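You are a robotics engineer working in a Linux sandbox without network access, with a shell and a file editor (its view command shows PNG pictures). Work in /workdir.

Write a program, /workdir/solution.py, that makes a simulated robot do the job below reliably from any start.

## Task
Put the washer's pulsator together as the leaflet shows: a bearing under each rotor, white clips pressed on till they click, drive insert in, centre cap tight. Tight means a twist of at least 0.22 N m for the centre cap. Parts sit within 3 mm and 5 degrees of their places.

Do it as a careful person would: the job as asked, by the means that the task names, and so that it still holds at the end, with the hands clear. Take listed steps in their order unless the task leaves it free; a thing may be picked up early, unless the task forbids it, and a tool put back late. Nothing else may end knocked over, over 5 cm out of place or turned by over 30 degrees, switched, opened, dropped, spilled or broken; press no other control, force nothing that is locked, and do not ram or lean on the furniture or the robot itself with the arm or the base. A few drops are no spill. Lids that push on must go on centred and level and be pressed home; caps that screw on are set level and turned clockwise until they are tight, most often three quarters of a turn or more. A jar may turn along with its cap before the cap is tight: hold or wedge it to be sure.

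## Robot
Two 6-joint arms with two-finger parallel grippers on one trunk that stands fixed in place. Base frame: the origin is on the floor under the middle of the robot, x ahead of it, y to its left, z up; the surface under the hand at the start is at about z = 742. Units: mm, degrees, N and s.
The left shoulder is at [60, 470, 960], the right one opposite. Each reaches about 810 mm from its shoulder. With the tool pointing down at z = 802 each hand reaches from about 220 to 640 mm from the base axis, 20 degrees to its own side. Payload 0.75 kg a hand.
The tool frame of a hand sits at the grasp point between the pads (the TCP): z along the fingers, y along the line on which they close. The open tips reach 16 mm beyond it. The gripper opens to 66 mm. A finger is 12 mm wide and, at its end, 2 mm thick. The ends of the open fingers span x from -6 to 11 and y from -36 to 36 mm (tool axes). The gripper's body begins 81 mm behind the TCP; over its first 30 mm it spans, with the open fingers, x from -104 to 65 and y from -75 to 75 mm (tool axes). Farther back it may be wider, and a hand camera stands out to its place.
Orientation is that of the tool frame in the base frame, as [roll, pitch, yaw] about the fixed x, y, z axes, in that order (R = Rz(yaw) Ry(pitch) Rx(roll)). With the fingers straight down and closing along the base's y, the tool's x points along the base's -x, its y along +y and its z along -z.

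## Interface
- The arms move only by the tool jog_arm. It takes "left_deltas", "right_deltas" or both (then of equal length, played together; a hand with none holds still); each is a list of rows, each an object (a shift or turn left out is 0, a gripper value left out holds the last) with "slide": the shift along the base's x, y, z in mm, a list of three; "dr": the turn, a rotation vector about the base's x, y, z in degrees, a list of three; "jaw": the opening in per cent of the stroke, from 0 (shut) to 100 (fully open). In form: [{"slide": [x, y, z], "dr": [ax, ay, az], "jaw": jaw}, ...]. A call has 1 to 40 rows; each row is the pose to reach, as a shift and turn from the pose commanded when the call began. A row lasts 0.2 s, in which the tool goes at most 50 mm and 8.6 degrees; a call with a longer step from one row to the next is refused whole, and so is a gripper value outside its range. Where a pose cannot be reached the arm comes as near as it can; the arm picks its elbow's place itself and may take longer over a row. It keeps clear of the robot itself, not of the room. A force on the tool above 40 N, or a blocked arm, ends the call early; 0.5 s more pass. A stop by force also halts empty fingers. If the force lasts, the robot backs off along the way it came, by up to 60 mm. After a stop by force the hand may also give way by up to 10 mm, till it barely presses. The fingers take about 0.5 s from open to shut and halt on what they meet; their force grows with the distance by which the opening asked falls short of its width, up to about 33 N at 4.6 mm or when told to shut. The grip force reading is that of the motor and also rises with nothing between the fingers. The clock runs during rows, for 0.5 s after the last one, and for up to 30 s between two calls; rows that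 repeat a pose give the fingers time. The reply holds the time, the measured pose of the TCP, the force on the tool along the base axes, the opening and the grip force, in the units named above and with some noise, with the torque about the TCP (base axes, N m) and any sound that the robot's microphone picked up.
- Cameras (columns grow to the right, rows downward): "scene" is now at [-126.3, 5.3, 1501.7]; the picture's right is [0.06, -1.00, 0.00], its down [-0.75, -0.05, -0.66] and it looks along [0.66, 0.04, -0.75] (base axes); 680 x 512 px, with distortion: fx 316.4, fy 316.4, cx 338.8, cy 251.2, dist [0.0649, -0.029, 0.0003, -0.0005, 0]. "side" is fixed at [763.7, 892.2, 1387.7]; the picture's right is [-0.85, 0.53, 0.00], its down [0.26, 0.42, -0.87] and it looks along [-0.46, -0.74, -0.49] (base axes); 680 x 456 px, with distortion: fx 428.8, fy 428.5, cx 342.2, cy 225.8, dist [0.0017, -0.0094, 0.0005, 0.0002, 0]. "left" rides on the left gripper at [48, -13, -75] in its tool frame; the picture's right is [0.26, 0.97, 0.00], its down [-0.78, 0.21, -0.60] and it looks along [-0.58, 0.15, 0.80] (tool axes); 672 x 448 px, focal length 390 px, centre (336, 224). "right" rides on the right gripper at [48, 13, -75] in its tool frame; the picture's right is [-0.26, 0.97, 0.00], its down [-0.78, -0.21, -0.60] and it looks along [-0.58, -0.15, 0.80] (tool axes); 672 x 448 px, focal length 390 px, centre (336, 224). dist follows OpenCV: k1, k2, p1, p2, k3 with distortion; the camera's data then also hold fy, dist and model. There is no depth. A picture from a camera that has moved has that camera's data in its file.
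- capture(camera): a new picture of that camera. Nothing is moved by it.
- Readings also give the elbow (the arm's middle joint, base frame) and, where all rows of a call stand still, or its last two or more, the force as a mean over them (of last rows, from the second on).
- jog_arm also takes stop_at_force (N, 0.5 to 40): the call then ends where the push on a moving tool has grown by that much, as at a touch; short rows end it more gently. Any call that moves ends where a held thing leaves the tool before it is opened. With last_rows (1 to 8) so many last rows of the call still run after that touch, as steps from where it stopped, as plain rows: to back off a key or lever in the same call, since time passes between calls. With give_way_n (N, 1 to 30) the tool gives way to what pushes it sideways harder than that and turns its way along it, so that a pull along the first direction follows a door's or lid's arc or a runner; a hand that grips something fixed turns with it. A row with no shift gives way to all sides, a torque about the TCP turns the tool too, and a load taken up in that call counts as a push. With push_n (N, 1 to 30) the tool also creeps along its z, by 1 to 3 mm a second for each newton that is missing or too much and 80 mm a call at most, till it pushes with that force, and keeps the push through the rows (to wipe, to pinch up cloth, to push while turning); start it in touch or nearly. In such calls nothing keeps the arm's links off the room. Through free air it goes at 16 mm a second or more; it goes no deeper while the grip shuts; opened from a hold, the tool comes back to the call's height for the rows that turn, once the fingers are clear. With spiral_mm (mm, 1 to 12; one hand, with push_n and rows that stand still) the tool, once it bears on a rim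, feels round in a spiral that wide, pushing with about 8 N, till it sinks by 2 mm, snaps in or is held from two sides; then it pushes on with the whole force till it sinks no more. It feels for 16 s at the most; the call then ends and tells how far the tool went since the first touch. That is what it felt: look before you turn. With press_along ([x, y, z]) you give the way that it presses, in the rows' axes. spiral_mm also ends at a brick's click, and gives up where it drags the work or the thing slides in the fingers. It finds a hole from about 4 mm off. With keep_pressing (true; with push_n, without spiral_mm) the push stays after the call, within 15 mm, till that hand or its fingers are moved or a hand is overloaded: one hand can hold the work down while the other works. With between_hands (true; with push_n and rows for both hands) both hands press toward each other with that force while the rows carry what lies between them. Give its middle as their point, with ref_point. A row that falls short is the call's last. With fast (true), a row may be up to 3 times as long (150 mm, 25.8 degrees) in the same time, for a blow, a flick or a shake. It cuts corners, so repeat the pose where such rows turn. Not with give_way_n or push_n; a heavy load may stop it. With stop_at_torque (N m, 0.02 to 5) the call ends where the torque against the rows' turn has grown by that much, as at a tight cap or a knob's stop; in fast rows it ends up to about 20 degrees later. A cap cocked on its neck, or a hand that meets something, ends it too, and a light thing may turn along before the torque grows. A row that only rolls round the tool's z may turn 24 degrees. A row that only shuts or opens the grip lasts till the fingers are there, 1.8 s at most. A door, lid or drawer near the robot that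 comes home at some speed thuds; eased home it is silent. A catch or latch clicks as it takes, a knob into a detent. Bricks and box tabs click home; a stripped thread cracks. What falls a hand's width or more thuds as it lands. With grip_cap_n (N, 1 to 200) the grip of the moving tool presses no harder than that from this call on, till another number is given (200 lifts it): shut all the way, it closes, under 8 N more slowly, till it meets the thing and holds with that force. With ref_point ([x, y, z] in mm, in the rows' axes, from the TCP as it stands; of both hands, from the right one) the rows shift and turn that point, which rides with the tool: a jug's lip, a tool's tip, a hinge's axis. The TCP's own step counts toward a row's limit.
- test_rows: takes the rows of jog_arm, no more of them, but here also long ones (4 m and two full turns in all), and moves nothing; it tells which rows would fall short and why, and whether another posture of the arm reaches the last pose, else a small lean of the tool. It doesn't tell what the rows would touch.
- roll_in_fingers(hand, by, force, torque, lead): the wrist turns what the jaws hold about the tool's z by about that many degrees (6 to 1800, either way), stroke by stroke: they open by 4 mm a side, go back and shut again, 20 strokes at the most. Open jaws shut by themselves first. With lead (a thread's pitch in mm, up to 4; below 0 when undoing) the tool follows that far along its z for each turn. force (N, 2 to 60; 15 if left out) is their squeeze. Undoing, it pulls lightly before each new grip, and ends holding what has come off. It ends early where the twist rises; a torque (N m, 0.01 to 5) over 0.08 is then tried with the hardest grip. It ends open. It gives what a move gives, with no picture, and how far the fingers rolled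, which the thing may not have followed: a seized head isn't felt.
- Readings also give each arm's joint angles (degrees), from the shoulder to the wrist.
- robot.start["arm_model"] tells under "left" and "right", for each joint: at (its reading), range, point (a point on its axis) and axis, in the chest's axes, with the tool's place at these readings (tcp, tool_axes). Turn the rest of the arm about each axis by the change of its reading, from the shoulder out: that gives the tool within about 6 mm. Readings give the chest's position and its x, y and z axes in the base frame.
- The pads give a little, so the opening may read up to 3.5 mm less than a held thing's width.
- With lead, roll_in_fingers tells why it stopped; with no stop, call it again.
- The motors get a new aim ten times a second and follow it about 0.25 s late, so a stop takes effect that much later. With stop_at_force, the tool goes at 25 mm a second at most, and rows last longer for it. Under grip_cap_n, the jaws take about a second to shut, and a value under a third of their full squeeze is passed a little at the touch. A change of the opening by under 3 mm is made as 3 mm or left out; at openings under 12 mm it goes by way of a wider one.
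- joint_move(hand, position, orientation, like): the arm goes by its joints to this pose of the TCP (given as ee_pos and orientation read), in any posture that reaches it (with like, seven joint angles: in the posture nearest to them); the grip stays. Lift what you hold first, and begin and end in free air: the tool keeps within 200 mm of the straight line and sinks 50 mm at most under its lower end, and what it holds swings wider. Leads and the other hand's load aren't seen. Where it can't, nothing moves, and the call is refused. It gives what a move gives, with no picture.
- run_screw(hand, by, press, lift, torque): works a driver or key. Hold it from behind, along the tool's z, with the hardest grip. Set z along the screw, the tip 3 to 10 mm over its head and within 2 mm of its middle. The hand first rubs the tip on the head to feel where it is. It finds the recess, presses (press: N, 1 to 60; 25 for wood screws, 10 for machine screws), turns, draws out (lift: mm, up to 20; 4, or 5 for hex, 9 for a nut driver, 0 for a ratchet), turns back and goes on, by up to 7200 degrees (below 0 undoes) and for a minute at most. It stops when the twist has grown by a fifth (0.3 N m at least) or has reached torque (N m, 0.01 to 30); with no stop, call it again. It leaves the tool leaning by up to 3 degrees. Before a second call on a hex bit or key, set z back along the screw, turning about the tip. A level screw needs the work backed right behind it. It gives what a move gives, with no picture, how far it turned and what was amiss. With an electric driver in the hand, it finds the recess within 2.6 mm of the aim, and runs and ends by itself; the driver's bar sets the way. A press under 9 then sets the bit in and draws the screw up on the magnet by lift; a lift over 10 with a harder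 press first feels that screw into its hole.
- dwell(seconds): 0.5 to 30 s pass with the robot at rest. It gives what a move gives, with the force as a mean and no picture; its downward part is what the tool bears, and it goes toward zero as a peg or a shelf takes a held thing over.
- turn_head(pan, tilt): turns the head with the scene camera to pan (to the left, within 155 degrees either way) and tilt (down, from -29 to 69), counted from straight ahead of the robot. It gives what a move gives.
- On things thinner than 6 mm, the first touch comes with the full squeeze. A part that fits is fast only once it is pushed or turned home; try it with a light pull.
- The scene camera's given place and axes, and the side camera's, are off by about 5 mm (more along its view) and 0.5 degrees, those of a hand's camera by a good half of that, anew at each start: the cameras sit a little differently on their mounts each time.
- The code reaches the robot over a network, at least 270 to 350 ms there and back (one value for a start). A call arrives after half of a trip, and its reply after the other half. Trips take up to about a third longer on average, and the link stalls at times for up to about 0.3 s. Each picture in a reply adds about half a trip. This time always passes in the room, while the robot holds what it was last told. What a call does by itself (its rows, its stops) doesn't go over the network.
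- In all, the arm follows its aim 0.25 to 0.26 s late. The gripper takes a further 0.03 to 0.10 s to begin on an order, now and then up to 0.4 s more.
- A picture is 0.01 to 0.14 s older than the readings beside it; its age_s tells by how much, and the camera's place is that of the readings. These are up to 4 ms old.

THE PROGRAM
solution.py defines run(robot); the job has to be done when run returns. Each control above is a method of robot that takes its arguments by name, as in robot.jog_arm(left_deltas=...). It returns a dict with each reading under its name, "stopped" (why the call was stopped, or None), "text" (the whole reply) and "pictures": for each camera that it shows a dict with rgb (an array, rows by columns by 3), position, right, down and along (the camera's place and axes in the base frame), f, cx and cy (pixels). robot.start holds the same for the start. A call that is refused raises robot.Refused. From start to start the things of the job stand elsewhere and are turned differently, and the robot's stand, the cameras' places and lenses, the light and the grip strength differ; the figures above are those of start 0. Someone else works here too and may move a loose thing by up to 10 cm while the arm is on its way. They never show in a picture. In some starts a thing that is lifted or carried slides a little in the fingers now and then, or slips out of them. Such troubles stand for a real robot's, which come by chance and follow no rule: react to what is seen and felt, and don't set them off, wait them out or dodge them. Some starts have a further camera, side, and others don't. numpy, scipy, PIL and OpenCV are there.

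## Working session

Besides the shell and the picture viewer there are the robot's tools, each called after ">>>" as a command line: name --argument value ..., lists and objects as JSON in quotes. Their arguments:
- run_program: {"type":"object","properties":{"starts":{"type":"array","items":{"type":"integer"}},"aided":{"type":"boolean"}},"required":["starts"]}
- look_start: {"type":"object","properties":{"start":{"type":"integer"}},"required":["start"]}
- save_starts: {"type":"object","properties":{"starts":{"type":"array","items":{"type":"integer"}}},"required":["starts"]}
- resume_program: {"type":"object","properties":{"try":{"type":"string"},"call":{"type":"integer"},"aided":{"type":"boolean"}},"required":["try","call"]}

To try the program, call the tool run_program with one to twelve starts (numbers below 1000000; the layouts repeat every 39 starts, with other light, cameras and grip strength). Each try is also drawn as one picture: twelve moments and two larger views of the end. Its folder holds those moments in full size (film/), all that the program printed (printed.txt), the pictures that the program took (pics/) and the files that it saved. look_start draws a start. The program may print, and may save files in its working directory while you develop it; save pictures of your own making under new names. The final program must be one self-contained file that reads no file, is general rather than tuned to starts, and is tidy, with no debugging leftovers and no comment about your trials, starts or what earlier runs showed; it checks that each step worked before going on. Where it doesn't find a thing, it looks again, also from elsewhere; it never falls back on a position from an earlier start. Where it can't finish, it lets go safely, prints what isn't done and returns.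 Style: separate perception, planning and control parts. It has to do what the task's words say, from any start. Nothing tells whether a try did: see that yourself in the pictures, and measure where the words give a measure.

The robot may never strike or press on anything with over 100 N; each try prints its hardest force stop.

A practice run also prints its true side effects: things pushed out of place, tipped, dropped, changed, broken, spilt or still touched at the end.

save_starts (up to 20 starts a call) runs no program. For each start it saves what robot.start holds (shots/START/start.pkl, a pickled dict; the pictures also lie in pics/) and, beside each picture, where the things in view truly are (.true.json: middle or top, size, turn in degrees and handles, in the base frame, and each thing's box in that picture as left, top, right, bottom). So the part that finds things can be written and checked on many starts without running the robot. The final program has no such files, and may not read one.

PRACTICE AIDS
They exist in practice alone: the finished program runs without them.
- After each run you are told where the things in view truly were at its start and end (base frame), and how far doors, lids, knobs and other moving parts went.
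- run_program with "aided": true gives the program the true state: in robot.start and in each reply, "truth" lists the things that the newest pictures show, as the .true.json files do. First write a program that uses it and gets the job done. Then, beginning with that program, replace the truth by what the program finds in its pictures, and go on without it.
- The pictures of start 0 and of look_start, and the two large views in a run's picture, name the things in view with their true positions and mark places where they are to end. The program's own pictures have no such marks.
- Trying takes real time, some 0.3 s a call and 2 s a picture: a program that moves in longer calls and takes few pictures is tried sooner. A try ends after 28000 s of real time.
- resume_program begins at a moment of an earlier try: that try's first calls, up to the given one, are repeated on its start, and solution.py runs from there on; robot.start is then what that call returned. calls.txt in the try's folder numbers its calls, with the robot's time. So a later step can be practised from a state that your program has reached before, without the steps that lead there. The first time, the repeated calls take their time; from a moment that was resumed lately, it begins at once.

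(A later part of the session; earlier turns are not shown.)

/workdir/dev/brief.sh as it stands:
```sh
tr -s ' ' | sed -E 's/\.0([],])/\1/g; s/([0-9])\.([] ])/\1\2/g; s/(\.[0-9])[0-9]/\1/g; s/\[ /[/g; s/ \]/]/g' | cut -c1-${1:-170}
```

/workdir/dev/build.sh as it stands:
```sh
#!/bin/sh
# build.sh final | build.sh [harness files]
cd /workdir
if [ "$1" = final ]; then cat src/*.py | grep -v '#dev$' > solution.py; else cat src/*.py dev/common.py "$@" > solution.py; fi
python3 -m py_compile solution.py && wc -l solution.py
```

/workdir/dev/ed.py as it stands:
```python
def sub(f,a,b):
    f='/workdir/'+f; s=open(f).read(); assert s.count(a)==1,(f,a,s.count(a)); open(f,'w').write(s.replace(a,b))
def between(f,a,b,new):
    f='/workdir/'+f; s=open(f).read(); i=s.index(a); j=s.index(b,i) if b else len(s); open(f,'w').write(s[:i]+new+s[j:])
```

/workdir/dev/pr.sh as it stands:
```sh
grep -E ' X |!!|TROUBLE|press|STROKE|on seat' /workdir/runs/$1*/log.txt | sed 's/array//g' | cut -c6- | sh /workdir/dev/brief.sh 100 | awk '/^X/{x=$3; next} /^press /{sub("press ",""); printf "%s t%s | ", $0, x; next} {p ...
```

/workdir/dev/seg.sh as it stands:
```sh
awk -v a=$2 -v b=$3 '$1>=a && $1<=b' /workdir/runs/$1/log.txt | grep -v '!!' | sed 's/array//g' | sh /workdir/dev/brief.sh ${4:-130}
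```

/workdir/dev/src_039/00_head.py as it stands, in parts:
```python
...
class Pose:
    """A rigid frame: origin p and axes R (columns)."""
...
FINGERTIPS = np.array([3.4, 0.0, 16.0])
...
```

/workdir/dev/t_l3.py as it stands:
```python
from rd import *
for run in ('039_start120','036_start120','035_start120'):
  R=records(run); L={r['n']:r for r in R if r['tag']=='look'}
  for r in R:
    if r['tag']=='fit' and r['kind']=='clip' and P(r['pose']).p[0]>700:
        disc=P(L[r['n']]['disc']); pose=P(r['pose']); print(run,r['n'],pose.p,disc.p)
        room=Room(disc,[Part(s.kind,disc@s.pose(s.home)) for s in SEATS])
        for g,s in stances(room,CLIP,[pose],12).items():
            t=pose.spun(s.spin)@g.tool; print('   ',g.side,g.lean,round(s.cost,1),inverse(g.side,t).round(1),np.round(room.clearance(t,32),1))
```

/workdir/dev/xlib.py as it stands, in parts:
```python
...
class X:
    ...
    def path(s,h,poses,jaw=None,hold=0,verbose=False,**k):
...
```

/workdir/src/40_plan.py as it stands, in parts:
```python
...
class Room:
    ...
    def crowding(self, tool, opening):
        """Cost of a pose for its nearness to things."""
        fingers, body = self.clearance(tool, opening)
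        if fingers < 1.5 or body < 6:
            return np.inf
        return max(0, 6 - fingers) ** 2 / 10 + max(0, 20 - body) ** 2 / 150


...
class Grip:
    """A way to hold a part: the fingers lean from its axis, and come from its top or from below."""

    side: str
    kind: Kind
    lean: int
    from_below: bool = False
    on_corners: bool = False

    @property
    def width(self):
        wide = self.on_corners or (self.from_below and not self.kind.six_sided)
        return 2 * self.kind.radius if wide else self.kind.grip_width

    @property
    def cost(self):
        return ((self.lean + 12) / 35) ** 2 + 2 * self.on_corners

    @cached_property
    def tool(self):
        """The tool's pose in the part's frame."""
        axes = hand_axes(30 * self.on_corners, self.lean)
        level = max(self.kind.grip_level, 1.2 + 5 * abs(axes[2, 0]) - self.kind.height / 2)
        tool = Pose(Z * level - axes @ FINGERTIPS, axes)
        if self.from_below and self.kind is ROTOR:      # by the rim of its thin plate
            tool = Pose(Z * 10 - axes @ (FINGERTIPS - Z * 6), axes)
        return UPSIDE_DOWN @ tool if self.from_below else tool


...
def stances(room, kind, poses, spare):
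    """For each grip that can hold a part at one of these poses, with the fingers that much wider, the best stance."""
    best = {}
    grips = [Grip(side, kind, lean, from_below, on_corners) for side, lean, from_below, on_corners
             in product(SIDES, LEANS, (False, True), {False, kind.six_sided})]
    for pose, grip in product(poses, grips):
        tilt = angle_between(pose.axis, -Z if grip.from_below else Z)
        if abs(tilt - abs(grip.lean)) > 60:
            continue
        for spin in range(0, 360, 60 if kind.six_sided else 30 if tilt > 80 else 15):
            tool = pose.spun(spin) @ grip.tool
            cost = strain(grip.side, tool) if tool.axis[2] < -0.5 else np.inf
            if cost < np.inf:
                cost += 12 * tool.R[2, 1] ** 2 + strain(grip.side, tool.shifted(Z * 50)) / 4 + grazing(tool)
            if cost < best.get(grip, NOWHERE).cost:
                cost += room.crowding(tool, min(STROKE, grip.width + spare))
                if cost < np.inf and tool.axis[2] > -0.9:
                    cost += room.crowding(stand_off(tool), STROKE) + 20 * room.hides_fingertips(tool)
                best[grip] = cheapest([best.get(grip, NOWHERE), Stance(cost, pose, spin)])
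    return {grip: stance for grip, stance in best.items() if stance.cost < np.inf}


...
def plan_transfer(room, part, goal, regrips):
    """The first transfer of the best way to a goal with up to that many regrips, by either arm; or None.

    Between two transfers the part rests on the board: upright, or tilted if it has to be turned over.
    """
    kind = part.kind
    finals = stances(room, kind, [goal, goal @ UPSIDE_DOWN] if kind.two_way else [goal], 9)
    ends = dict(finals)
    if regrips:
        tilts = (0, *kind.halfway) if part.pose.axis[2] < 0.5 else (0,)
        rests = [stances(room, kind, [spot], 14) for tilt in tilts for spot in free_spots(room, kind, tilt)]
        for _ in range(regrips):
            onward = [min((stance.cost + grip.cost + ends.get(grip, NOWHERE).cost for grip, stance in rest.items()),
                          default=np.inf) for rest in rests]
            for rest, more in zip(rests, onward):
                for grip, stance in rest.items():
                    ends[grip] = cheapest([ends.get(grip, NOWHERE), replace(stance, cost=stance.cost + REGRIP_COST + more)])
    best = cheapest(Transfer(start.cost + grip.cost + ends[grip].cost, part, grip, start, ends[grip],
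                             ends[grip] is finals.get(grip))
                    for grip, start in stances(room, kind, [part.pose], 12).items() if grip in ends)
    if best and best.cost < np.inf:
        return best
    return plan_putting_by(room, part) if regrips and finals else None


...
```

```bash
cd /workdir && ls shots/164/pics shots/8/pics; python - <<'EOF'
import cv2,glob,numpy as np
ims=[cv2.resize(cv2.imread(f),(680,480)) for s in (164,8) for f in sorted(glob.glob(f'/workdir/shots/{s}/pics/*s[ci]*.png'))]
cv2.imwrite('/workdir/tmp/a.png',np.hstack(ims[:3]))
EOF
```

```text
shots/164/pics:
000_left.json
000_left.png
000_left.true.json
000_right.json
000_right.png
000_right.true.json
000_scene.json
000_scene.png
000_scene.true.json
000_side.json
000_side.png
000_side.true.json

shots/8/pics:
000_left.json
000_left.png
000_left.true.json
000_right.json
000_right.png
000_right.true.json
000_scene.json
000_scene.png
000_scene.true.json
000_side.json
000_side.png
000_side.true.json
```

View /workdir/tmp/a.png

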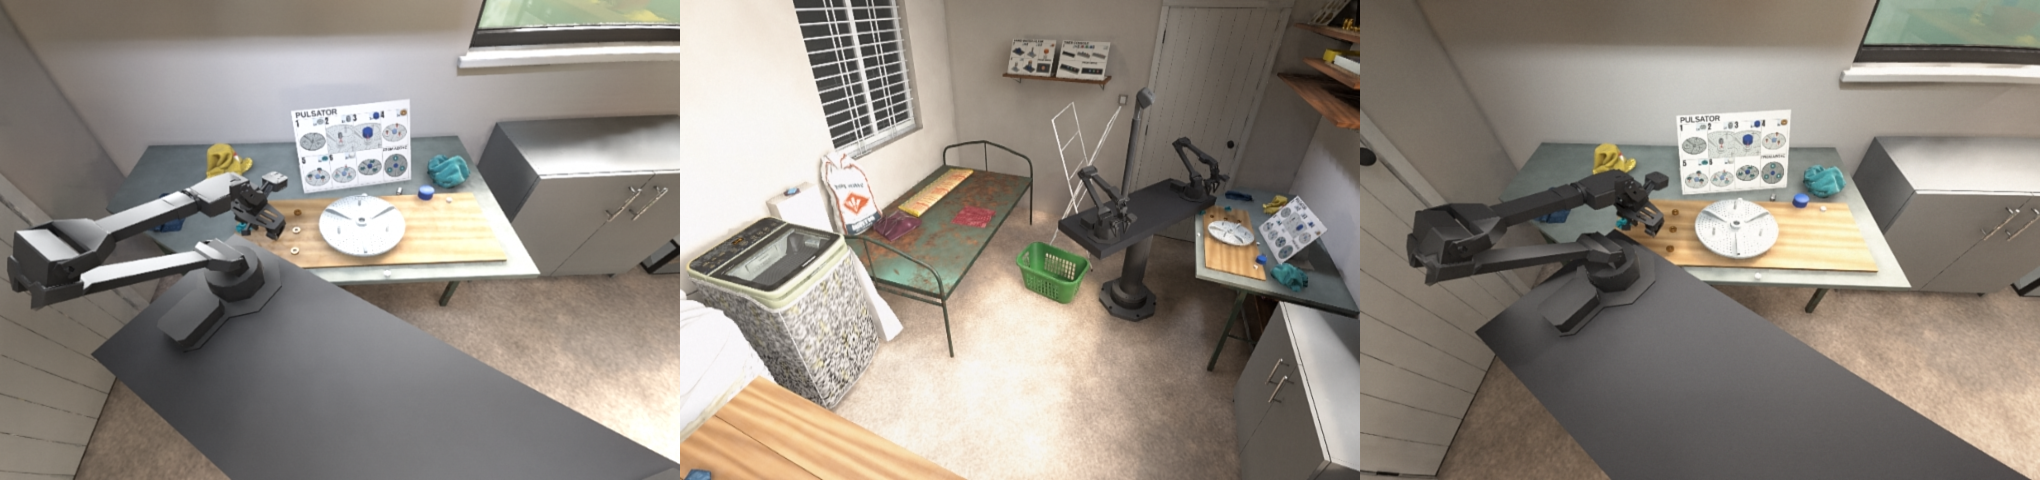

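```bash
cd /workdir && for r in runs/040_* runs/039_start25[0-2] runs/037_start22[2-4]; do f=$(ls -tr $r/pics/*.png | head -1); l=$(ls -tr $r/pics/*.png | tail -1); echo $r $(date -r $f +%T) $(date -r $l +%T) $(ls $r/pics/*.png | wc -l); done; ls -la --time-style=full-iso runs/040_start164/.link | tail -4;  ls -lat --time-style=full-iso runs/040_start159/.link | head -5; for r in 159 164; do ls -l --time-style=+%H:%M runs/040_start$r/pics/*.png | awk '{print substr($6,1,4)}' | sort | uniq -c | tr '\n' ' '; echo; done; ps aux --sort=-%cpu | head -5 | cut -c1-200; nproc
```

```text
runs/040_start120 00:00:00 00:00:00 187
runs/040_start159 00:00:00 00:00:00 147
runs/040_start164 00:00:00 00:00:00 134
runs/040_start198 00:00:00 00:00:00 169
runs/039_start250 00:00:00 00:00:00 400
runs/039_start251 00:00:00 00:00:00 341
runs/039_start252 00:00:00 00:00:00 725
runs/037_start222 00:00:00 00:00:00 131
runs/037_start223 00:00:00 00:00:00 119
runs/037_start224 00:00:00 00:00:00 139
-rw-r--r-- 1 agent agent    62 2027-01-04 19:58:41.823963228 +0000 call98
-rw-r--r-- 1 agent agent  2415 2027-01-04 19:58:47.156878212 +0000 call99
-rw-r--r-- 1 agent agent     6 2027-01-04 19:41:03.578539281 +0000 pid
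-rw-r--r-- 1 agent agent     0 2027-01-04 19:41:03.990539298 +0000 up
total 10564
drwxr-xr-x 2 agent agent 69632 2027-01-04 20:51:26.464684233 +0000 .
-rw-r--r-- 1 agent agent   524 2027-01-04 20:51:26.464684233 +0000 call1087
-rw-r--r-- 1 agent agent   517 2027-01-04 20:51:23.423182838 +0000 call1086
-rw-r--r-- 1 agent agent   521 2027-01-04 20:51:22.443704767 +0000 call1085
    147 00:0 
    134 00:0 
USER       PID %CPU %MEM    VSZ   RSS TTY      STAT START   TIME COMMAND
agent    12542  5.2  0.0   5848  3132 ?        S    20:53   0:00 bash /dev/fd/3
root     10948  0.6  0.0      0     0 ?        I    16:18   1:53 [kdamond.0]
root         1  0.5  0.3  66276 13976 ?        S<Ll Jan03   7:38 /process_api --firecracker-init --addr 0.0.0.0:2024 --max-ws-buffer-size 32768 --block-local-connections --log-vsock-port 5002 --contro
2
```

```bash
cd /workdir && for r in 159 164; do python - <<EOF
import os,glob,time
fs=glob.glob('/workdir/runs/040_start$r/.link/call*'); T={int(os.path.basename(f)[4:]):os.path.getmtime(f) for f in fs if os.path.basename(f)[4:].isdigit()}
t0=min(T.values()); print([(n,round((T[n]-t0)/60)) for n in sorted(T) if n%50==0]); d=sorted(((round(T[n]-T[n-1]),n) for n in T if n-1 in T),reverse=True); print(d[:12])
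EOF
done; ls -l --time-style=+%T runs/040_start1[29]*/log.txt runs/039_*/log.txt runs/039_start120/solution.py | awk '{print $6,$7}'
```

```text
[(50, 2), (100, 5), (150, 8), (200, 10), (250, 13), (300, 15), (350, 19), (400, 25), (450, 30), (500, 32), (550, 35), (600, 39), (650, 43), (700, 46), (750, 49), (800, 53), (850, 56), (900, 61), (950, 63), (1000, 68), (1050, 70)]
[(14, 865), (13, 936), (13, 544), (12, 967), (12, 965), (12, 962), (12, 868), (12, 866), (12, 548), (12, 52), (12, 44), (11, 1024)]
[(50, 7), (100, 18), (150, 28), (200, 33), (250, 38), (300, 43), (350, 47), (400, 50), (450, 54), (500, 58), (550, 62), (600, 67)]
[(50, 158), (45, 102), (39, 98), (36, 118), (35, 134), (35, 96), (34, 230), (33, 70), (32, 218), (31, 92), (31, 68), (29, 169)]
18:46:01 runs/039_start120/log.txt
16:58:21 runs/039_start120/solution.py
18:15:48 runs/039_start243/log.txt
18:12:18 runs/039_start244/log.txt
18:21:27 runs/039_start247/log.txt
18:38:32 runs/039_start250/log.txt
19:03:07 runs/039_start251/log.txt
19:08:34 runs/039_start252/log.txt
18:16:08 runs/039_start254/log.txt
18:07:58 runs/039_start255/log.txt
18:19:32 runs/039_start256/log.txt
18:20:53 runs/039_start257/log.txt
18:12:16 runs/039_start259/log.txt
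20:43:13 runs/040_start120/log.txt
20:44:51 runs/040_start198/log.txt
```

```bash
cd /workdir && export OMP_NUM_THREADS=1 && grep -A22 '== right clip' runs/040_start120/log.txt | grep -v '!!' | sed 's/array//g' | sh dev/brief.sh 130 | head -24; cat > tmp/e.py <<'EOF'
import sys; sys.path.insert(0,'/workdir/dev')
from ed import *
f='src/40_plan.py'
sub(f,'''    on_corners: bool = False
''','''    on_corners: bool = False
    short: bool = False     # the fingertips stop short of its axis, which reaches farther but holds less well
''')
sub(f,'** 2 + 2 * self.on_corners','** 2 + 2 * self.on_corners + 30 * self.short')
sub(f,'tool = Pose(Z * level - axes @ FINGERTIPS, axes)','tool = Pose(Z * level - X * 5 * self.short - axes @ FINGERTIPS, axes)')
sub(f,'''{False, kind.six_sided})]
''','''{False, kind.six_sided})]
    grips += [replace(grip, short=True) for grip in grips if 40 <= grip.lean <= 55 and not grip.on_corners]
''')
sub(f,'    ends = dict(finals)\n','    ends = {grip: stance for grip, stance in finals.items() if not grip.short}\n')
sub(f,'if fingers < 1.5 or body < 6:','if fingers < 1.5 or body < 4:')
sub(f,'return max(0, 6 - fingers) ** 2 / 10 + max(0, 20 - body) ** 2 / 150','return max(0, 6 - fingers) ** 2 / 10 + max(0, 20 - body) ** 2 / 150 + 10 * (body < 6)')
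EOF
python tmp/e.py && sh dev/build.sh && cd dev && sed -i "s/for run in (.*):/for run in ('040_start120','040_start198','040_start159','035_start120'):/; s/g.side,g.lean,round/g.side,g.lean,g.short,round/" t_l3.py && python t_l3.py
```

```text
 994 == right clip left 50 42.9 True 2387.4
 997 again [-0.2 -1.5 -0.0] [-0 -0 -0] 0.7
1003 again [0.7 -0.1 -0.4] [-0 -0 0] 0.6
1003 grasp miss [-0.0 0.6 0.8]
1004 gap 18.7
1006 hand [-1.0 0.4 1.1] 0.8 free [-0.9 0.3 0.5] [0.0 -1.3 -0.1] 0.8 gap 18.7 (([-13.3, 2 , 3.9]), 0)
1008 hand [0.4 -0.2 -0.5] 0.6 MOVED [0.5 -0.2 -1.2] [-0.1 -1.7 0.1] 0.7 gap 18.7 (([-15.2, 1.3, 1]), 0)
1008 sight [0.1 0.0 0.7] [0.0 -0.1 -2.5]
1014 come down [0.6 0.7 0.5]
1020 come down [0.0 1.9 -1.9]
1026 come down [1.3 0.7 -0.4]
1032 come down [1.1 -0.7 2.7]
1038 come down [-1.1 -1.2 1.9]
1044 come down [-0.2 1.4 -1.2]
1048 lowered 31.2 [-2.3 3.9 4.8] [0.5 0.3]
1049 nudged 4.0 31.1 [-2.5 5.8 6.9] [0.3 0.1]
1050 nudged 8.0 30.9 [-1.1 1.9 9.9] [0.3 0.3]
1051 nudged 11.0 30.9 [-0.0 0.5 12.8] [0.3 0.2]
1052 nudged 14.0 30.1 [3.7 -6.7 15.2] [0.2 0.3]
1057 sight [-0.5 -0.4 0.2] [-0.1 -0.0 -2.8]
1057 on seat right clip 29.6 0.8 0 TRUE (([-1 , 0.2, 29.9]), 0)
1059 END drive insert (([0 , 0 , -0.6]), 0)
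2000 solution.py
040_start120 83 [724.12 150.54 750.44] [537.39   4.02 783.87]
040_start120 248 [724.4  150.14 750.35] [503.95   9.55 783.72]
    left 50 False 34.8 [-24.5  68.8  45.4 -15.   16.5  17.9] [2.7 6.4]
    left 45 True 31.4 [-24.6  69.5  41.   -9.1  24.9  12.1] [ 3.2 16. ]
    left 50 True 54.4 [-24.4  67.3  48.4 -16.6  15.   19.7] [2.7 6.4]
040_start120 997 [724.15 148.62 750.31] [503.95   9.55 783.72]
    left 50 False 34.9 [-24.6  68.9  45.1 -14.5  16.6  17.3] [2.6 6.3]
    left 45 True 31.5 [-24.7  69.7  40.7  -8.9  25.1  11.8] [ 3.1 16. ]
    left 50 True 54.5 [-24.6  67.4  48.2 -16.1  15.1  19.1] [2.6 6.3]
040_start120 1003 [724.89 148.5  749.85] [503.95   9.55 783.72]
    left 50 False 65.8 [-24.6  69.2  44.6 -14.3  16.9  17.2] [1.7 5.9]
    left 50 True 65.4 [-24.6  67.7  47.7 -16.   15.3  18.9] [1.7 5.9]
040_start120 1006 [725.82 147.64 771.16] [503.95   9.55 783.72]
    left -45 False 28.8 [-28.7  69.5  37.9  19.6  29.9 153.2] [15.7  8.7]
    left 50 False 6.7 [-24.7  66.7  45.3 -13.1  18.5  16. ] [16.7 21.6]
    left 55 False 34.4 [-29.1  66.2  49.5  49.3  15.3 -56.3] [17.7 14.5]
    left 45 True 29.9 [-24.7  67.7  40.5  -8.2  27.1  11.2] [21.1 29.6]
    left 50 True 6.3 [-29.   66.2  46.4  31.1  20.9 -38.3] [21.7 18.8]
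    left 55 True 9.0 [-19.9  67.3  47.  -58.1  24.2  70.9] [17.3 12.8]
040_start198 74 [724.45 149.95 734.57] [537.33   4.12 768.05]
040_start198 223 [723.98 149.89 735.18] [505.36   8.07 768.48]
    left 50 True 55.1 [-24.5  69.3  47.4 -17.6  14.1  20.7] [2.8 6.5]
040_start198 1002 [724.1  149.79 734.92] [505.36   8.07 768.48]
    left 50 True 55.5 [-24.5  69.4  47.2 -17.6  14.1  20.6] [2.3 6.2]
040_start159 87 [724.66 150.06 746.27] [537.5    4.12 779.73]
040_start159 211 [724.5  150.67 746.44] [506.18   7.87 779.86]
    left 50 False 35.1 [-24.4  69.3  45.1 -15.3  16.3  18.3] [2.6 6.3]
    left 50 True 54.6 [-24.4  67.8  48.2 -17.1  14.8  20.2] [2.6 6.3]
035_start120 145 [725.09 148.42 746.57] [506.82 -22.12 779.97]
    left 50 False 65.6 [-24.6  69.7  44.2 -14.4  16.8  17.3] [2.6 4.7]
035_start120 2236 [725.37 148.31 746.55] [504.23 -16.81 779.97]
    left 50 True 64.9 [-28.9  69.3  45.1  33.5  19.5 -41. ] [2.6 5.9]
```

>>> run_program --starts '[198,237,276,292,288,297,296,305,275,290,302,287]' --aided true

```text
start 198: the program ran to its end; ended at 2724 s after 1219 calls; force stops 1, the hardest at 64 N; side effects: none; picture: runs/041_start198/film.png
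truly, at the start (base frame, mm): rotor bearing middle [430.0, 222.0, 751.0], turned -91.0 degrees; small rotor middle [397.0, 425.0, 754.0], turned 179.0 degrees; rotor bearing middle [520.0, 220.0, 751.0], turned -91.0 degrees; small rotor middle [568.0, 311.0, 754.0], turned -27.0 degrees; rotor bearing middle [610.0, 218.0, 751.0], turned -91.0 degrees; small rotor middle [587.0, 414.0, 754.0], turned 9.0 degrees; drive insert middle [600.0, -308.0, 757.0], turned -93.0 degrees; rotor clip middle [365.0, -296.0, 750.0], turned -118.0 degrees; rotor clip middle [324.0, -354.0, 738.0], turned -42.0 degrees; rotor clip middle [711.0, 151.0, 738.0], turned 23.0 degrees; centre cap middle [564.0, -380.0, 759.0], turned 164.0 degrees; pulsator disc middle [524.0, 5.0, 776.0], turned -91.0 degrees; pulsator parts board middle [524.0, 5.0, 744.0], turned -91.0 degrees
truly, at the end (base frame, mm): rotor bearing middle [447.0, 85.0, 773.0], turned -58.0 degrees; small rotor middle [580.0, 10.0, 788.0], turned 16.0 degrees; rotor bearing middle [580.0, 10.0, 773.0], turned 19.0 degrees; small rotor middle [447.0, 85.0, 788.0], turned 51.0 degrees; rotor bearing middle [449.0, -68.0, 773.0], turned -71.0 degrees; small rotor middle [449.0, -67.0, 788.0], turned 44.0 degrees; rotor clip middle [580.0, 10.0, 806.0], turned -23.0 degrees; rotor clip middle [447.0, 85.0, 806.0], turned 31.0 degrees; rotor clip middle [449.0, -68.0, 806.0], turned -152.0 degrees; centre cap middle [492.0, 9.0, 786.0], turned 124.0 degrees
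far rotor: the left arm stopped: stopped in row 4 (left hand): the force on the tool passed its limit at 64 N (the readings are from after the stop); the commanded pose is now the measured one

start 237: the program ran to its end; ended at 2582 s after 1188 calls; force stops 0; side effects: none; picture: runs/041_start237/film.png
truly, at the start (base frame, mm): rotor bearing middle [430.0, 223.0, 767.0], turned -91.0 degrees; small rotor middle [397.0, 426.0, 770.0], turned 179.0 degrees; rotor bearing middle [520.0, 220.0, 767.0], turned -91.0 degrees; small rotor middle [568.0, 311.0, 770.0], turned -27.0 degrees; rotor bearing middle [610.0, 218.0, 767.0], turned -91.0 degrees; small rotor middle [587.0, 415.0, 770.0], turned 9.0 degrees; drive insert middle [601.0, -308.0, 773.0], turned -93.0 degrees; rotor clip middle [365.0, -296.0, 766.0], turned -118.0 degrees; rotor clip middle [324.0, -354.0, 754.0], turned -42.0 degrees; rotor clip middle [711.0, 151.0, 754.0], turned 23.0 degrees; centre cap middle [564.0, -380.0, 775.0], turned 164.0 degrees; pulsator disc middle [524.0, 5.0, 792.0], turned -91.0 degrees; pulsator parts board middle [524.0, 5.0, 760.0], turned -91.0 degrees
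truly, at the end (base frame, mm): small rotor middle [577.0, 12.0, 804.0], turned -15.0 degrees; small rotor middle [446.0, 89.0, 804.0], turned -161.0 degrees; small rotor middle [445.0, -63.0, 804.0], turned -123.0 degrees; drive insert middle [489.0, 14.0, 799.0], turned 29.0 degrees; rotor clip middle [577.0, 13.0, 822.0], turned 65.0 degrees; rotor clip middle [445.0, 89.0, 822.0], turned 15.0 degrees; rotor clip middle [445.0, -63.0, 822.0], turned 37.0 degrees; centre cap middle [489.0, 13.0, 802.0], turned 105.0 degrees

start 276: the program ran to its end; ended at 3365 s after 1570 calls; force stops 0; side effects: none; picture: runs/041_start276/film.png
truly, at the start (base frame, mm): rotor bearing middle [430.0, 222.0, 753.0], turned -91.0 degrees; small rotor middle [397.0, 425.0, 756.0], turned 179.0 degrees; rotor bearing middle [520.0, 220.0, 753.0], turned -91.0 degrees; small rotor middle [568.0, 311.0, 756.0], turned -27.0 degrees; rotor bearing middle [610.0, 218.0, 753.0], turned -91.0 degrees; small rotor middle [587.0, 414.0, 756.0], turned 9.0 degrees; drive insert middle [600.0, -308.0, 759.0], turned -93.0 degrees; rotor clip middle [365.0, -296.0, 752.0], turned -118.0 degrees; rotor clip middle [324.0, -354.0, 740.0], turned -42.0 degrees; rotor clip middle [711.0, 151.0, 740.0], turned 23.0 degrees; centre cap middle [564.0, -380.0, 761.0], turned 164.0 degrees; pulsator disc middle [524.0, 5.0, 779.0], turned -91.0 degrees; pulsator parts board middle [524.0, 5.0, 746.0], turned -91.0 degrees
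truly, at the end (base frame, mm): small rotor middle [450.0, -70.0, 790.0], turned 2.0 degrees; small rotor middle [448.0, 83.0, 790.0], turned 23.0 degrees; small rotor middle [581.0, 10.0, 790.0], turned 15.0 degrees; drive insert middle [493.0, 9.0, 785.0], turned -89.0 degrees; rotor clip middle [581.0, 10.0, 808.0], turned -23.0 degrees; rotor clip middle [447.0, 84.0, 808.0], turned 7.0 degrees; rotor clip middle [426.0, 357.0, 752.0], turned -36.0 degrees; centre cap middle [493.0, 8.0, 789.0], turned 124.0 degrees
Stopped: DEV CAP. Not done: right clip.

start 292: the program ran to its end; ended at 2457 s after 1181 calls; force stops 0; side effects: none; picture: runs/041_start292/film.png
truly, at the start (base frame, mm): rotor bearing middle [466.0, 146.0, 757.0], turned -93.0 degrees; small rotor middle [469.0, 305.0, 760.0], turned 85.0 degrees; rotor bearing middle [556.0, 140.0, 757.0], turned -93.0 degrees; small rotor middle [514.0, 205.0, 760.0], turned -100.0 degrees; rotor bearing middle [646.0, 135.0, 757.0], turned -93.0 degrees; small rotor middle [691.0, 239.0, 760.0], turned 38.0 degrees; drive insert middle [608.0, -253.0, 763.0], turned -117.0 degrees; rotor clip middle [687.0, -330.0, 755.0], turned -163.0 degrees; rotor clip middle [381.0, -300.0, 755.0], turned 7.0 degrees; rotor clip middle [438.0, -525.0, 743.0], turned 141.0 degrees; centre cap middle [483.0, -377.0, 764.0], turned -163.0 degrees; pulsator disc middle [553.0, -75.0, 782.0], turned -93.0 degrees; pulsator parts board middle [553.0, -75.0, 750.0], turned -93.0 degrees
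truly, at the end (base frame, mm): small rotor middle [640.0, -82.0, 794.0], turned -180.0 degrees; small rotor middle [515.0, 3.0, 794.0], turned -55.0 degrees; small rotor middle [504.0, -148.0, 794.0], turned -165.0 degrees; rotor clip middle [515.0, 3.0, 812.0], turned -138.0 degrees; rotor clip middle [641.0, -82.0, 812.0], turned 60.0 degrees; rotor clip middle [504.0, -149.0, 812.0], turned 26.0 degrees; centre cap middle [553.0, -76.0, 792.0], turned 114.0 degrees
right bearing: the right arm stopped: stopped in row 5 (right hand): the held thing left the tool; the commanded pose is now the measured one

start 288: the program ran to its end; ended at 2926 s after 1388 calls; force stops 0; side effects: none; picture: runs/041_start288/film.png
truly, at the start (base frame, mm): rotor bearing middle [459.0, 203.0, 756.0], turned -95.0 degrees; small rotor middle [382.0, 228.0, 754.0], turned 101.0 degrees; rotor bearing middle [549.0, 195.0, 756.0], turned -95.0 degrees; small rotor middle [509.0, 374.0, 759.0], turned 73.0 degrees; rotor bearing middle [638.0, 187.0, 756.0], turned -95.0 degrees; small rotor middle [603.0, 257.0, 759.0], turned -22.0 degrees; drive insert middle [470.0, -230.0, 762.0], turned -47.0 degrees; rotor clip middle [639.0, -225.0, 754.0], turned 77.0 degrees; rotor clip middle [349.0, -238.0, 747.0], turned 120.0 degrees; rotor clip middle [522.0, -274.0, 754.0], turned 175.0 degrees; centre cap middle [374.0, -375.0, 763.0], turned 177.0 degrees; pulsator disc middle [539.0, -20.0, 781.0], turned -95.0 degrees; pulsator parts board middle [539.0, -20.0, 749.0], turned -95.0 degrees
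truly, at the end (base frame, mm): rotor bearing middle [473.0, 54.0, 778.0], turned -41.0 degrees; small rotor middle [593.0, -40.0, 793.0], turned 65.0 degrees; rotor bearing middle [451.0, -97.0, 778.0], turned -79.0 degrees; small rotor middle [473.0, 54.0, 793.0], turned -42.0 degrees; rotor bearing middle [593.0, -40.0, 778.0], turned -66.0 degrees; small rotor middle [451.0, -97.0, 793.0], turned -16.0 degrees; rotor clip middle [473.0, 54.0, 811.0], turned 171.0 degrees; rotor clip middle [452.0, -97.0, 811.0], turned -87.0 degrees; rotor clip middle [593.0, -40.0, 811.0], turned -88.0 degrees; centre cap middle [506.0, -27.0, 791.0], turned -8.0 degrees
far bearing: the far bearing is not home
far bearing: the far bearing is not home

start 297: the program ran to its end; ended at 1688 s after 768 calls; force stops 1, the hardest at 42 N; side effects: none; picture: runs/041_start297/film.png
truly, at the start (base frame, mm): rotor bearing middle [392.0, 258.0, 759.0], turned -85.0 degrees; small rotor middle [359.0, 320.0, 762.0], turned 100.0 degrees; rotor bearing middle [482.0, 265.0, 759.0], turned -85.0 degrees; small rotor middle [507.0, 350.0, 762.0], turned 28.0 degrees; rotor bearing middle [572.0, 272.0, 759.0], turned -85.0 degrees; small rotor middle [634.0, 451.0, 762.0], turned 103.0 degrees; drive insert middle [329.0, -118.0, 753.0], turned -117.0 degrees; rotor clip middle [566.0, -218.0, 757.0], turned -176.0 degrees; rotor clip middle [310.0, 79.0, 745.0], turned 177.0 degrees; rotor clip middle [458.0, -208.0, 757.0], turned -180.0 degrees; centre cap middle [497.0, -270.0, 766.0], turned 169.0 degrees; pulsator disc middle [509.0, 52.0, 784.0], turned -85.0 degrees; pulsator parts board middle [509.0, 52.0, 752.0], turned -85.0 degrees
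truly, at the end (base frame, mm): rotor bearing middle [458.0, 124.0, 781.0], turned -39.0 degrees; small rotor middle [596.0, 59.0, 796.0], turned -75.0 degrees; rotor bearing middle [596.0, 59.0, 781.0], turned -6.0 degrees; small rotor middle [459.0, 124.0, 796.0], turned -149.0 degrees; rotor bearing middle [471.0, -28.0, 781.0], turned -63.0 degrees; small rotor middle [471.0, -28.0, 796.0], turned 2.0 degrees; drive insert middle [508.0, 52.0, 791.0], turned -86.0 degrees; rotor clip middle [471.0, -28.0, 814.0], turned -159.0 degrees; rotor clip middle [596.0, 59.0, 814.0], turned 77.0 degrees; rotor clip middle [458.0, 124.0, 814.0], turned 94.0 degrees; centre cap middle [508.0, 52.0, 794.0], turned 66.0 degrees
right bearing: the right arm stopped: stopped in row 5 (right hand): the force on the tool passed its limit at 42 N (the readings are from after the stop); the commanded pose is now the measured one

start 296: the program ran to its end; ended at 1991 s after 908 calls; force stops 1, the hardest at 43 N; side effects: none; picture: runs/041_start296/film.png
truly, at the start (base frame, mm): rotor bearing middle [356.0, 288.0, 767.0], turned -87.0 degrees; small rotor middle [320.0, 435.0, 770.0], turned 13.0 degrees; rotor bearing middle [446.0, 293.0, 767.0], turned -87.0 degrees; small rotor middle [413.0, 448.0, 770.0], turned -27.0 degrees; rotor bearing middle [536.0, 297.0, 767.0], turned -87.0 degrees; small rotor middle [624.0, 415.0, 766.0], turned 17.0 degrees; drive insert middle [547.0, -169.0, 773.0], turned -178.0 degrees; rotor clip middle [442.0, -294.0, 766.0], turned 138.0 degrees; rotor clip middle [629.0, -222.0, 766.0], turned -19.0 degrees; rotor clip middle [525.0, -89.0, 766.0], turned 170.0 degrees; centre cap middle [307.0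, -188.0, 771.0], turned 87.0 degrees; pulsator disc middle [467.0, 78.0, 793.0], turned -87.0 degrees; pulsator parts board middle [467.0, 78.0, 760.0], turned -87.0 degrees
truly, at the end (base frame, mm): small rotor middle [555.0, 84.0, 804.0], turned 77.0 degrees; small rotor middle [419.0, 153.0, 804.0], turned -10.0 degrees; small rotor middle [428.0, 1.0, 804.0], turned -85.0 degrees; drive insert middle [467.0, 79.0, 799.0], turned -87.0 degrees; rotor clip middle [555.0, 84.0, 822.0], turned 109.0 degrees; rotor clip middle [427.0, 1.0, 822.0], turned 1.0 degrees; rotor clip middle [419.0, 153.0, 822.0], turned 126.0 degrees; centre cap middle [467.0, 79.0, 803.0], turned -55.0 degrees
far bearing: the left arm stopped: stopped in row 5 (left hand): the force on the tool passed its limit at 43 N (the readings are from after the stop); the commanded pose is now the measured one

start 305: the program ran to its end; ended at 1914 s after 947 calls; force stops 0; side effects: none; picture: runs/041_start305/film.png
truly, at the start (base frame, mm): rotor bearing middle [397.0, 187.0, 767.0], turned -102.0 degrees; small rotor middle [672.0, 290.0, 770.0], turned 57.0 degrees; rotor bearing middle [485.0, 169.0, 767.0], turned -102.0 degrees; small rotor middle [518.0, 358.0, 770.0], turned 113.0 degrees; rotor bearing middle [573.0, 150.0, 767.0], turned -102.0 degrees; small rotor middle [529.0, 229.0, 770.0], turned 130.0 degrees; drive insert middle [373.0, -255.0, 773.0], turned -137.0 degrees; rotor clip middle [416.0, -345.0, 766.0], turned 99.0 degrees; rotor clip middle [513.0, -340.0, 766.0], turned 128.0 degrees; rotor clip middle [349.0, -355.0, 766.0], turned -51.0 degrees; centre cap middle [237.0, -249.0, 773.0], turned 144.0 degrees; pulsator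 disc middle [451.0, -44.0, 793.0], turned -102.0 degrees; pulsator parts board middle [451.0, -44.0, 760.0], turned -102.0 degrees; pulsator leaflet middle [782.0, -125.0, 880.0], turned -108.0 degrees; teal t-shirt middle [651.0, -451.0, 777.0], its own corners (two of the hem, then the upper outer ends) [[708.0, -447.0, 749.0], [682.0, -506.0, 749.0], [639.0, -551.0, 749.0], [610.0, -427.0, 748.0]], the middle of its top edge [645.0, -505.0, 775.0], 21% lying open
truly, at the end (base frame, mm): rotor bearing middle [537.0, -64.0, 790.0], turned -59.0 degrees; small rotor middle [392.0, -110.0, 804.0], turned -30.0 degrees; rotor bearing middle [425.0, 40.0, 789.0], turned 81.0 degrees; small rotor middle [537.0, -64.0, 805.0], turned -3.0 degrees; rotor bearing middle [391.0, -109.0, 789.0], turned -98.0 degrees; small rotor middle [425.0, 40.0, 804.0], turned 28.0 degrees; drive insert middle [451.0, -45.0, 799.0], turned -43.0 degrees; rotor clip middle [425.0, 39.0, 822.0], turned -165.0 degrees; rotor clip middle [537.0, -64.0, 822.0], turned -79.0 degrees; rotor clip middle [392.0, -109.0, 822.0], turned -61.0 degrees; centre cap middle [451.0, -44.0, 803.0], turned -63.0 degrees

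start 275: the program ran to its end; ended at 2005 s after 910 calls; force stops 0; side effects: none; picture: runs/041_start275/film.png
truly, at the start (base frame, mm): rotor bearing middle [389.0, 168.0, 759.0], turned -94.0 degrees; small rotor middle [326.0, 344.0, 758.0], turned -134.0 degrees; rotor bearing middle [479.0, 162.0, 759.0], turned -94.0 degrees; small rotor middle [322.0, 226.0, 759.0], turned 76.0 degrees; rotor bearing middle [569.0, 156.0, 759.0], turned -94.0 degrees; small rotor middle [626.0, 347.0, 762.0], turned 131.0 degrees; drive insert middle [318.0, -435.0, 765.0], turned -127.0 degrees; rotor clip middle [456.0, -236.0, 758.0], turned -16.0 degrees; rotor clip middle [653.0, -184.0, 746.0], turned -109.0 degrees; rotor clip middle [268.0, -222.0, 746.0], turned -90.0 degrees; centre cap middle [282.0, -298.0, 762.0], turned 6.0 degrees; pulsator disc middle [475.0, -53.0, 785.0], turned -94.0 degrees; pulsator parts board middle [475.0, -53.0, 752.0], turned -94.0 degrees
truly, at the end (base frame, mm): small rotor middle [427.0, -128.0, 796.0], turned -4.0 degrees; small rotor middle [436.0, 25.0, 796.0], turned 161.0 degrees; small rotor middle [563.0, -60.0, 796.0], turned 143.0 degrees; drive insert middle [475.0, -54.0, 791.0], turned -34.0 degrees; rotor clip middle [563.0, -59.0, 814.0], turned -154.0 degrees; rotor clip middle [436.0, 25.0, 814.0], turned -84.0 degrees; rotor clip middle [426.0, -127.0, 814.0], turned -155.0 degrees; centre cap middle [475.0, -54.0, 795.0], turned 168.0 degrees

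start 290: the program ran to its end; ended at 2097 s after 1002 calls; force stops 0; side effects: none; picture: runs/041_start290/film.png
truly, at the start (base frame, mm): rotor bearing middle [404.0, 294.0, 766.0], turned -92.0 degrees; small rotor middle [621.0, 381.0, 769.0], turned -4.0 degrees; rotor bearing middle [494.0, 291.0, 766.0], turned -92.0 degrees; small rotor middle [322.0, 332.0, 763.0], turned -117.0 degrees; rotor bearing middle [584.0, 287.0, 766.0], turned -92.0 degrees; small rotor middle [537.0, 350.0, 769.0], turned -86.0 degrees; drive insert middle [342.0, -191.0, 772.0], turned -14.0 degrees; rotor clip middle [321.0, -40.0, 757.0], turned 153.0 degrees; rotor clip middle [417.0, -233.0, 764.0], turned -179.0 degrees; rotor clip middle [408.0, -334.0, 764.0], turned 112.0 degrees; centre cap middle [615.0, -241.0, 773.0], turned -173.0 degrees; pulsator disc middle [496.0, 75.0, 791.0], turned -92.0 degrees; pulsator parts board middle [496.0, 75.0, 759.0], turned -92.0 degrees
truly, at the end (base frame, mm): rotor bearing middle [448.0, 2.0, 788.0], turned -3.0 degrees; small rotor middle [583.0, 71.0, 803.0], turned 31.0 degrees; rotor bearing middle [455.0, 154.0, 788.0], turned 9.0 degrees; small rotor middle [447.0, 2.0, 803.0], turned 36.0 degrees; rotor bearing middle [583.0, 71.0, 788.0], turned -33.0 degrees; small rotor middle [455.0, 153.0, 803.0], turned 76.0 degrees; drive insert middle [495.0, 75.0, 798.0], turned -153.0 degrees; rotor clip middle [583.0, 71.0, 821.0], turned -50.0 degrees; rotor clip middle [447.0, 1.0, 821.0], turned -48.0 degrees; rotor clip middle [455.0, 154.0, 821.0], turned 0.0 degrees; centre cap middle [495.0, 75.0, 801.0], turned -113.0 degrees
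right bearing: the right bearing is not home
right bearing: the right bearing is not home

start 302: the program ran to its end; ended at 1852 s after 875 calls; force stops 0; side effects: none; picture: runs/041_start302/film.png
truly, at the start (base frame, mm): rotor bearing middle [299.0, 338.0, 753.0], turned -84.0 degrees; small rotor middle [436.0, 553.0, 756.0], turned 46.0 degrees; rotor bearing middle [388.0, 348.0, 753.0], turned -84.0 degrees; small rotor middle [239.0, 535.0, 756.0], turned -152.0 degrees; rotor bearing middle [478.0, 358.0, 753.0], turned -84.0 degrees; small rotor middle [562.0, 380.0, 755.0], turned -174.0 degrees; drive insert middle [575.0, -46.0, 759.0], turned 136.0 degrees; rotor clip middle [486.0, -294.0, 743.0], turned 174.0 degrees; rotor clip middle [501.0, -51.0, 752.0], turned 30.0 degrees; rotor clip middle [597.0, -94.0, 752.0], turned -98.0 degrees; centre cap middle [316.0, -267.0, 761.0], turned 175.0 degrees; pulsator disc middle [422.0, 135.0, 779.0], turned -84.0 degrees; pulsator parts board middle [422.0, 135.0, 746.0], turned -84.0 degrees
truly, at the end (base frame, mm): rotor bearing middle [509.0, 143.0, 775.0], turned 64.0 degrees; small rotor middle [510.0, 143.0, 790.0], turned 35.0 degrees; rotor bearing middle [384.0, 56.0, 775.0], turned 27.0 degrees; small rotor middle [372.0, 208.0, 790.0], turned -160.0 degrees; rotor bearing middle [371.0, 208.0, 775.0], turned 42.0 degrees; small rotor middle [385.0, 55.0, 790.0], turned 13.0 degrees; drive insert middle [421.0, 136.0, 785.0], turned 154.0 degrees; rotor clip middle [371.0, 208.0, 808.0], turned -96.0 degrees; rotor clip middle [509.0, 143.0, 808.0], turned -10.0 degrees; rotor clip middle [384.0, 56.0, 808.0], turned -32.0 degrees; centre cap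 middle [422.0, 135.0, 789.0], turned 44.0 degrees
far bearing: the left arm stopped: stopped in row 6 (left hand): the held thing left the tool; the commanded pose is now the measured one

start 287: the program ran to its end; ended at 1835 s after 831 calls; force stops 0; side effects: none; picture: runs/041_start287/film.png
truly, at the start (base frame, mm): rotor bearing middle [316.0, 220.0, 751.0], turned -79.0 degrees; small rotor middle [257.0, 334.0, 754.0], turned 138.0 degrees; rotor bearing middle [404.0, 238.0, 751.0], turned -79.0 degrees; small rotor middle [473.0, 470.0, 751.0], turned -12.0 degrees; rotor bearing middle [492.0, 255.0, 751.0], turned -79.0 degrees; small rotor middle [491.0, 362.0, 754.0], turned 33.0 degrees; drive insert middle [292.0, -102.0, 741.0], turned -176.0 degrees; rotor clip middle [635.0, -337.0, 750.0], turned -89.0 degrees; rotor clip middle [584.0, -203.0, 750.0], turned 160.0 degrees; rotor clip middle [505.0, -335.0, 750.0], turned 19.0 degrees; centre cap middle [397.0, -272.0, 759.0], turned -149.0 degrees; pulsator disc middle [455.0, 28.0, 776.0], turned -79.0 degrees; pulsator parts board middle [455.0, 28.0, 744.0], turned -79.0 degrees
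truly, at the end (base frame, mm): rotor bearing middle [542.0, 43.0, 773.0], turned -157.0 degrees; small rotor middle [399.0, 96.0, 788.0], turned -153.0 degrees; rotor bearing middle [399.0, 96.0, 773.0], turned -115.0 degrees; small rotor middle [425.0, -54.0, 788.0], turned 17.0 degrees; rotor bearing middle [425.0, -54.0, 773.0], turned 156.0 degrees; small rotor middle [542.0, 43.0, 788.0], turned -153.0 degrees; drive insert middle [455.0, 28.0, 783.0], turned -21.0 degrees; rotor clip middle [424.0, -54.0, 806.0], turned -48.0 degrees; rotor clip middle [399.0, 96.0, 806.0], turned -96.0 degrees; rotor clip middle [542.0, 43.0, 806.0], turned 119.0 degrees; centre cap middle [455.0, 28.0, 786.0], turned 158.0 degrees
```

```bash
cd /workdir && python dev/res.py 041 | cut -c1-200 | grep -v '!!' | head -60
```

```text
198(L3) 1218 RESULT [] 2717.3 snaps 3 miss 3 strokes 8 moved 4 xfers 14 []
     932 TROUBLE the left arm stopped: stopped in row 4 (left hand): the force on the tool passed its limit at 64 N (the readings are from after the stop);
237(L3) 1187 RESULT [] 2575.6 snaps 3 miss 1 strokes 6 moved 1 xfers 13 []
275(L2) 909 RESULT [] 1998.8 snaps 3 miss 0 strokes 6 moved 1 xfers 12 []
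276(L3) 1570 RESULT ['right clip'] 3358.4 snaps 2 miss 3 strokes 12 moved 3 xfers 13 ['right clip:[132, 77, 30, 0]']
287(L14) 830 RESULT [] 1827.8 snaps 3 miss 0 strokes 4 moved 2 xfers 12 []
288(L15) 1387 RESULT [] 2919.7 snaps 3 miss 0 strokes 14 moved 3 xfers 13 []
     891 TROUBLE the far bearing is not home
     936 TROUBLE the far bearing is not home
290(L17) 1001 RESULT [] 2089.0 snaps 3 miss 0 strokes 8 moved 2 xfers 11 []
     602 TROUBLE the right bearing is not home
     625 TROUBLE the right bearing is not home
292(L19) 1180 RESULT [] 2450.4 snaps 3 miss 1 strokes 7 moved 4 xfers 16 []
     688 TROUBLE the right arm stopped: stopped in row 5 (right hand): the held thing left the tool; the commanded pose is now the measured one
296(L23) 907 RESULT [] 1982.8 snaps 3 miss 2 strokes 3 moved 2 xfers 11 []
     440 TROUBLE the left arm stopped: stopped in row 5 (left hand): the force on the tool passed its limit at 43 N (the readings are from after the stop);
297(L24) 767 RESULT [] 1680.9 snaps 3 miss 0 strokes 2 moved 2 xfers 11 []
     512 TROUBLE the right arm stopped: stopped in row 5 (right hand): the force on the tool passed its limit at 42 N (the readings are from after the stop
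302(L29) 874 RESULT [] 1844.7 snaps 3 miss 2 strokes 5 moved 3 xfers 12 []
     386 TROUBLE the left arm stopped: stopped in row 6 (left hand): the held thing left the tool; the commanded pose is now the measured one
305(L32) 946 RESULT [] 1908.6 snaps 3 miss 1 strokes 8 moved 1 xfers 11 []
```

```bash
cd /workdir; sh dev/seg.sh 041_start198 870 945 150 | tail -32; sed -n '926,934p' runs/041_start198/calls.txt | cut -c1-260; echo; sh dev/seg.sh 041_start296 425 446 130; echo; sh dev/seg.sh 041_start297 495 518 130
```

```text
 874 press 14.0 14.8 [1.6 0.5 13.6] [-0.3 0.2]
 875 press 14.0 12.4 [2.4 0.4 13.4] [-0.1 0.3]
 876 press 14.0 10.5 [0.1 -0.3 13.7] [-0.1 0.4]
 877 press 14.0 8.2 [3.2 0.5 13.4] [-0.2 0.4]
 878 press 14.0 5.7 [0.0 -0.0 13.0] [-0.3 0.4]
 879 press 14.0 3.0 [-2.2 0.6 13.6] [-0.0 0.1]
 880 press 14.0 1.2 [-2.0 0.3 13.9] [-0.1 0.3]
 881 press 14.0 -0.1 [-0.3 -0.2 14.9] [0.2 0.3]
 882 press 14.0 -0.3 [-2.7 0.1 17.1] [0.4 0.1]
 883 press 16.0 -0.4 [2.0 -0.0 20.5] [0.4 0.1]
 884 STROKE 0 -0.4 28.7 True
 887 sight [0.4 -0.1 0.1] [0.0 -0.0 -3.3]
 887 on seat right bearing -0.1 0.6 0 TRUE (([0 , 0.2, -0.6]), 0)
 887 == far rotor left -40 0.8 True 2059.7
 890 again [0.5 -0.4 1.5] [0.0 0.0 0] 0.8
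 896 again [-0.1 -0.3 0.0] [0.0 0.0 -0] 0.8
 896 grasp miss [-0.2 -0.7 -0.6]
 897 gap 20.3
 899 hand [0.4 -0.0 0.3] 0.8 free [0.4 -0.0 0.3] [0.2 0.2 0.1] 0.8 gap 20.3 (([-12.2, 1.2, 1.5]), 0)
 902 hand [-0.0 0 0.0] 0.8 free [-0.1 0.0 0.2] [0.0 0.1 0.0] 0.8 gap 20.3 (([-12.8, 0.7, 0.8]), 0)
 902 sight [-0.1 0.0 -0.5] [-0.0 0.0 -3.4]
 908 come down [0.1 1.5 -0.9]
 914 come down [0.5 1.0 0.4]
 920 come down [0.5 0.2 -0.5]
 930 lowered 8.1 [-5.4 4.1 3.7] [0.3 -0.5]
 932 TROUBLE the left arm stopped: stopped in row 4 (left hand): the force on the tool passed its limit at 64 N (the readings are from after the stop)
 937 sight [0.2 -0.8 -0.2] [-0.2 -0.0 -3.3]
 937 on seat far rotor 7.4 0.8 0 TRUE (([0 , 0 , 7.4]), 0)
 937 == left rotor left -10 0.0 True 2151.3
 939 again [1.2 0.3 -0.0] [0 0.0 0] 0.9
 945 again [-0.3 0.1 0.2] [-0 0.0 0] 0.8
 945 grasp miss [0.1 -0.5 -1.3]
926 2133.2 s jog_arm
927 2134.6 s jog_arm
928 2136.1 s jog_arm
929 2137.6 s jog_arm
930 2139.2 s jog_arm
931 2140.4 s jog_arm
932 2142.2 s jog_arm
933 2143.4 s jog_arm
934 2145.2 s jog_arm

 425 press 22.0 23.2 [1.5 -1.0 22.6] [1.0 -0.8]
 426 press 24.0 23.1 [-4.5 -1.2 21.6] [0.9 -1.1]
 427 press 26.0 21.7 [5.5 -1.7 24.7] [1.1 -1.1]
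 428 press 26.0 21.6 [-1.1 -1.2 22.4] [1.0 -1.0]
 429 press 28.0 21.4 [4.2 -1.1 23.5] [1 -1.1]
 430 press 30.0 16.7 [5.9 -0.7 23.9] [0.0 -1.2]
 431 press 30.0 14.8 [7.7 -0.5 25.1] [-0.0 -1.2]
 432 press 30.0 12.8 [7.3 -1.7 25.2] [-0.2 -0.9]
 433 press 30.0 12.0 [4.1 -1.7 25.4] [-0.2 -0.9]
 434 press 30.0 10.3 [1.6 -1 25.4] [-0.3 -0.8]
 435 press 30.0 8.2 [5.3 -1.2 25.1] [-0.2 -1.0]
 436 press 30.0 6.0 [5.1 -1.5 24.8] [-0.3 -1.1]
 437 press 30.0 2.7 [5.5 -1.4 24.2] [-0.3 -0.8]
 438 press 30.0 0.4 [3.9 -1.4 25.5] [-0.4 -0.9]
 439 press 30.0 -0.0 [3.3 -1.6 25.9] [-0.3 -0.8]
 440 TROUBLE the left arm stopped: stopped in row 5 (left hand): the force on the tool passed its limit at 43 N (the readings are 
 445 sight [-0.4 0.2 -0.1] [0.0 0.0 -1.4]
 445 on seat far bearing -0.3 0.6 0 TRUE (([0.0, 0.4, -0.6]), 0)
 445 == left bearing left -10 0.0 True 1140.2

 495 press 20.0 24.0 [-2.0 0.0 19.5] [-0.4 0.8]
 496 press 22.0 23.2 [0.9 0.6 20.3] [-0.5 0.9]
 497 press 22.0 23.1 [-3.0 -0.0 19.6] [-0.5 0.9]
 498 press 24.0 23.0 [5.1 0.0 21.3] [-0.3 1]
 499 press 26.0 22.5 [3.5 0.5 21.7] [-0.1 0.9]
 500 press 28.0 21.3 [4.9 0.6 24.2] [-0.8 0.9]
 501 press 28.0 20.9 [-4.5 -0.3 23.5] [-0.8 0.8]
 502 press 30.0 19.0 [9.3 0 24.6] [-0.8 0.8]
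 503 press 30.0 17.5 [6.7 0.5 24.0] [-0.7 0.9]
 504 press 30.0 15.3 [9.3 0.0 24.2] [-1.1 0.8]
 505 press 30.0 14.8 [4.9 0.4 24.6] [-1.2 0.7]
 506 press 32.0 11.5 [3.6 -0.1 24.6] [-1.2 1.0]
 507 press 32.0 8.3 [8.1 0.3 23.6] [-1.2 1.2]
 508 press 32.0 4.2 [4.9 0.0 23.9] [-1.6 1.0]
 509 press 32.0 1.4 [4.9 -0.1 24.9] [-1.5 1.0]
 510 press 32.0 0.5 [3.3 0.1 25.8] [-1.3 0.8]
 511 press 32.0 -0.1 [4.6 -0.4 27.1] [-0.8 0.8]
 512 TROUBLE the right arm stopped: stopped in row 5 (right hand): the force on the tool passed its limit at 42 N (the readings ar
 517 sight [-1.3 -0.4 -0.4] [0.0 0.1 -1.4]
 517 on seat right bearing -0.2 0.6 0 TRUE (([-0.0, 0.4, -0.6]), 0)
 517 == far rotor left -35 0.4 True 1204.2
```

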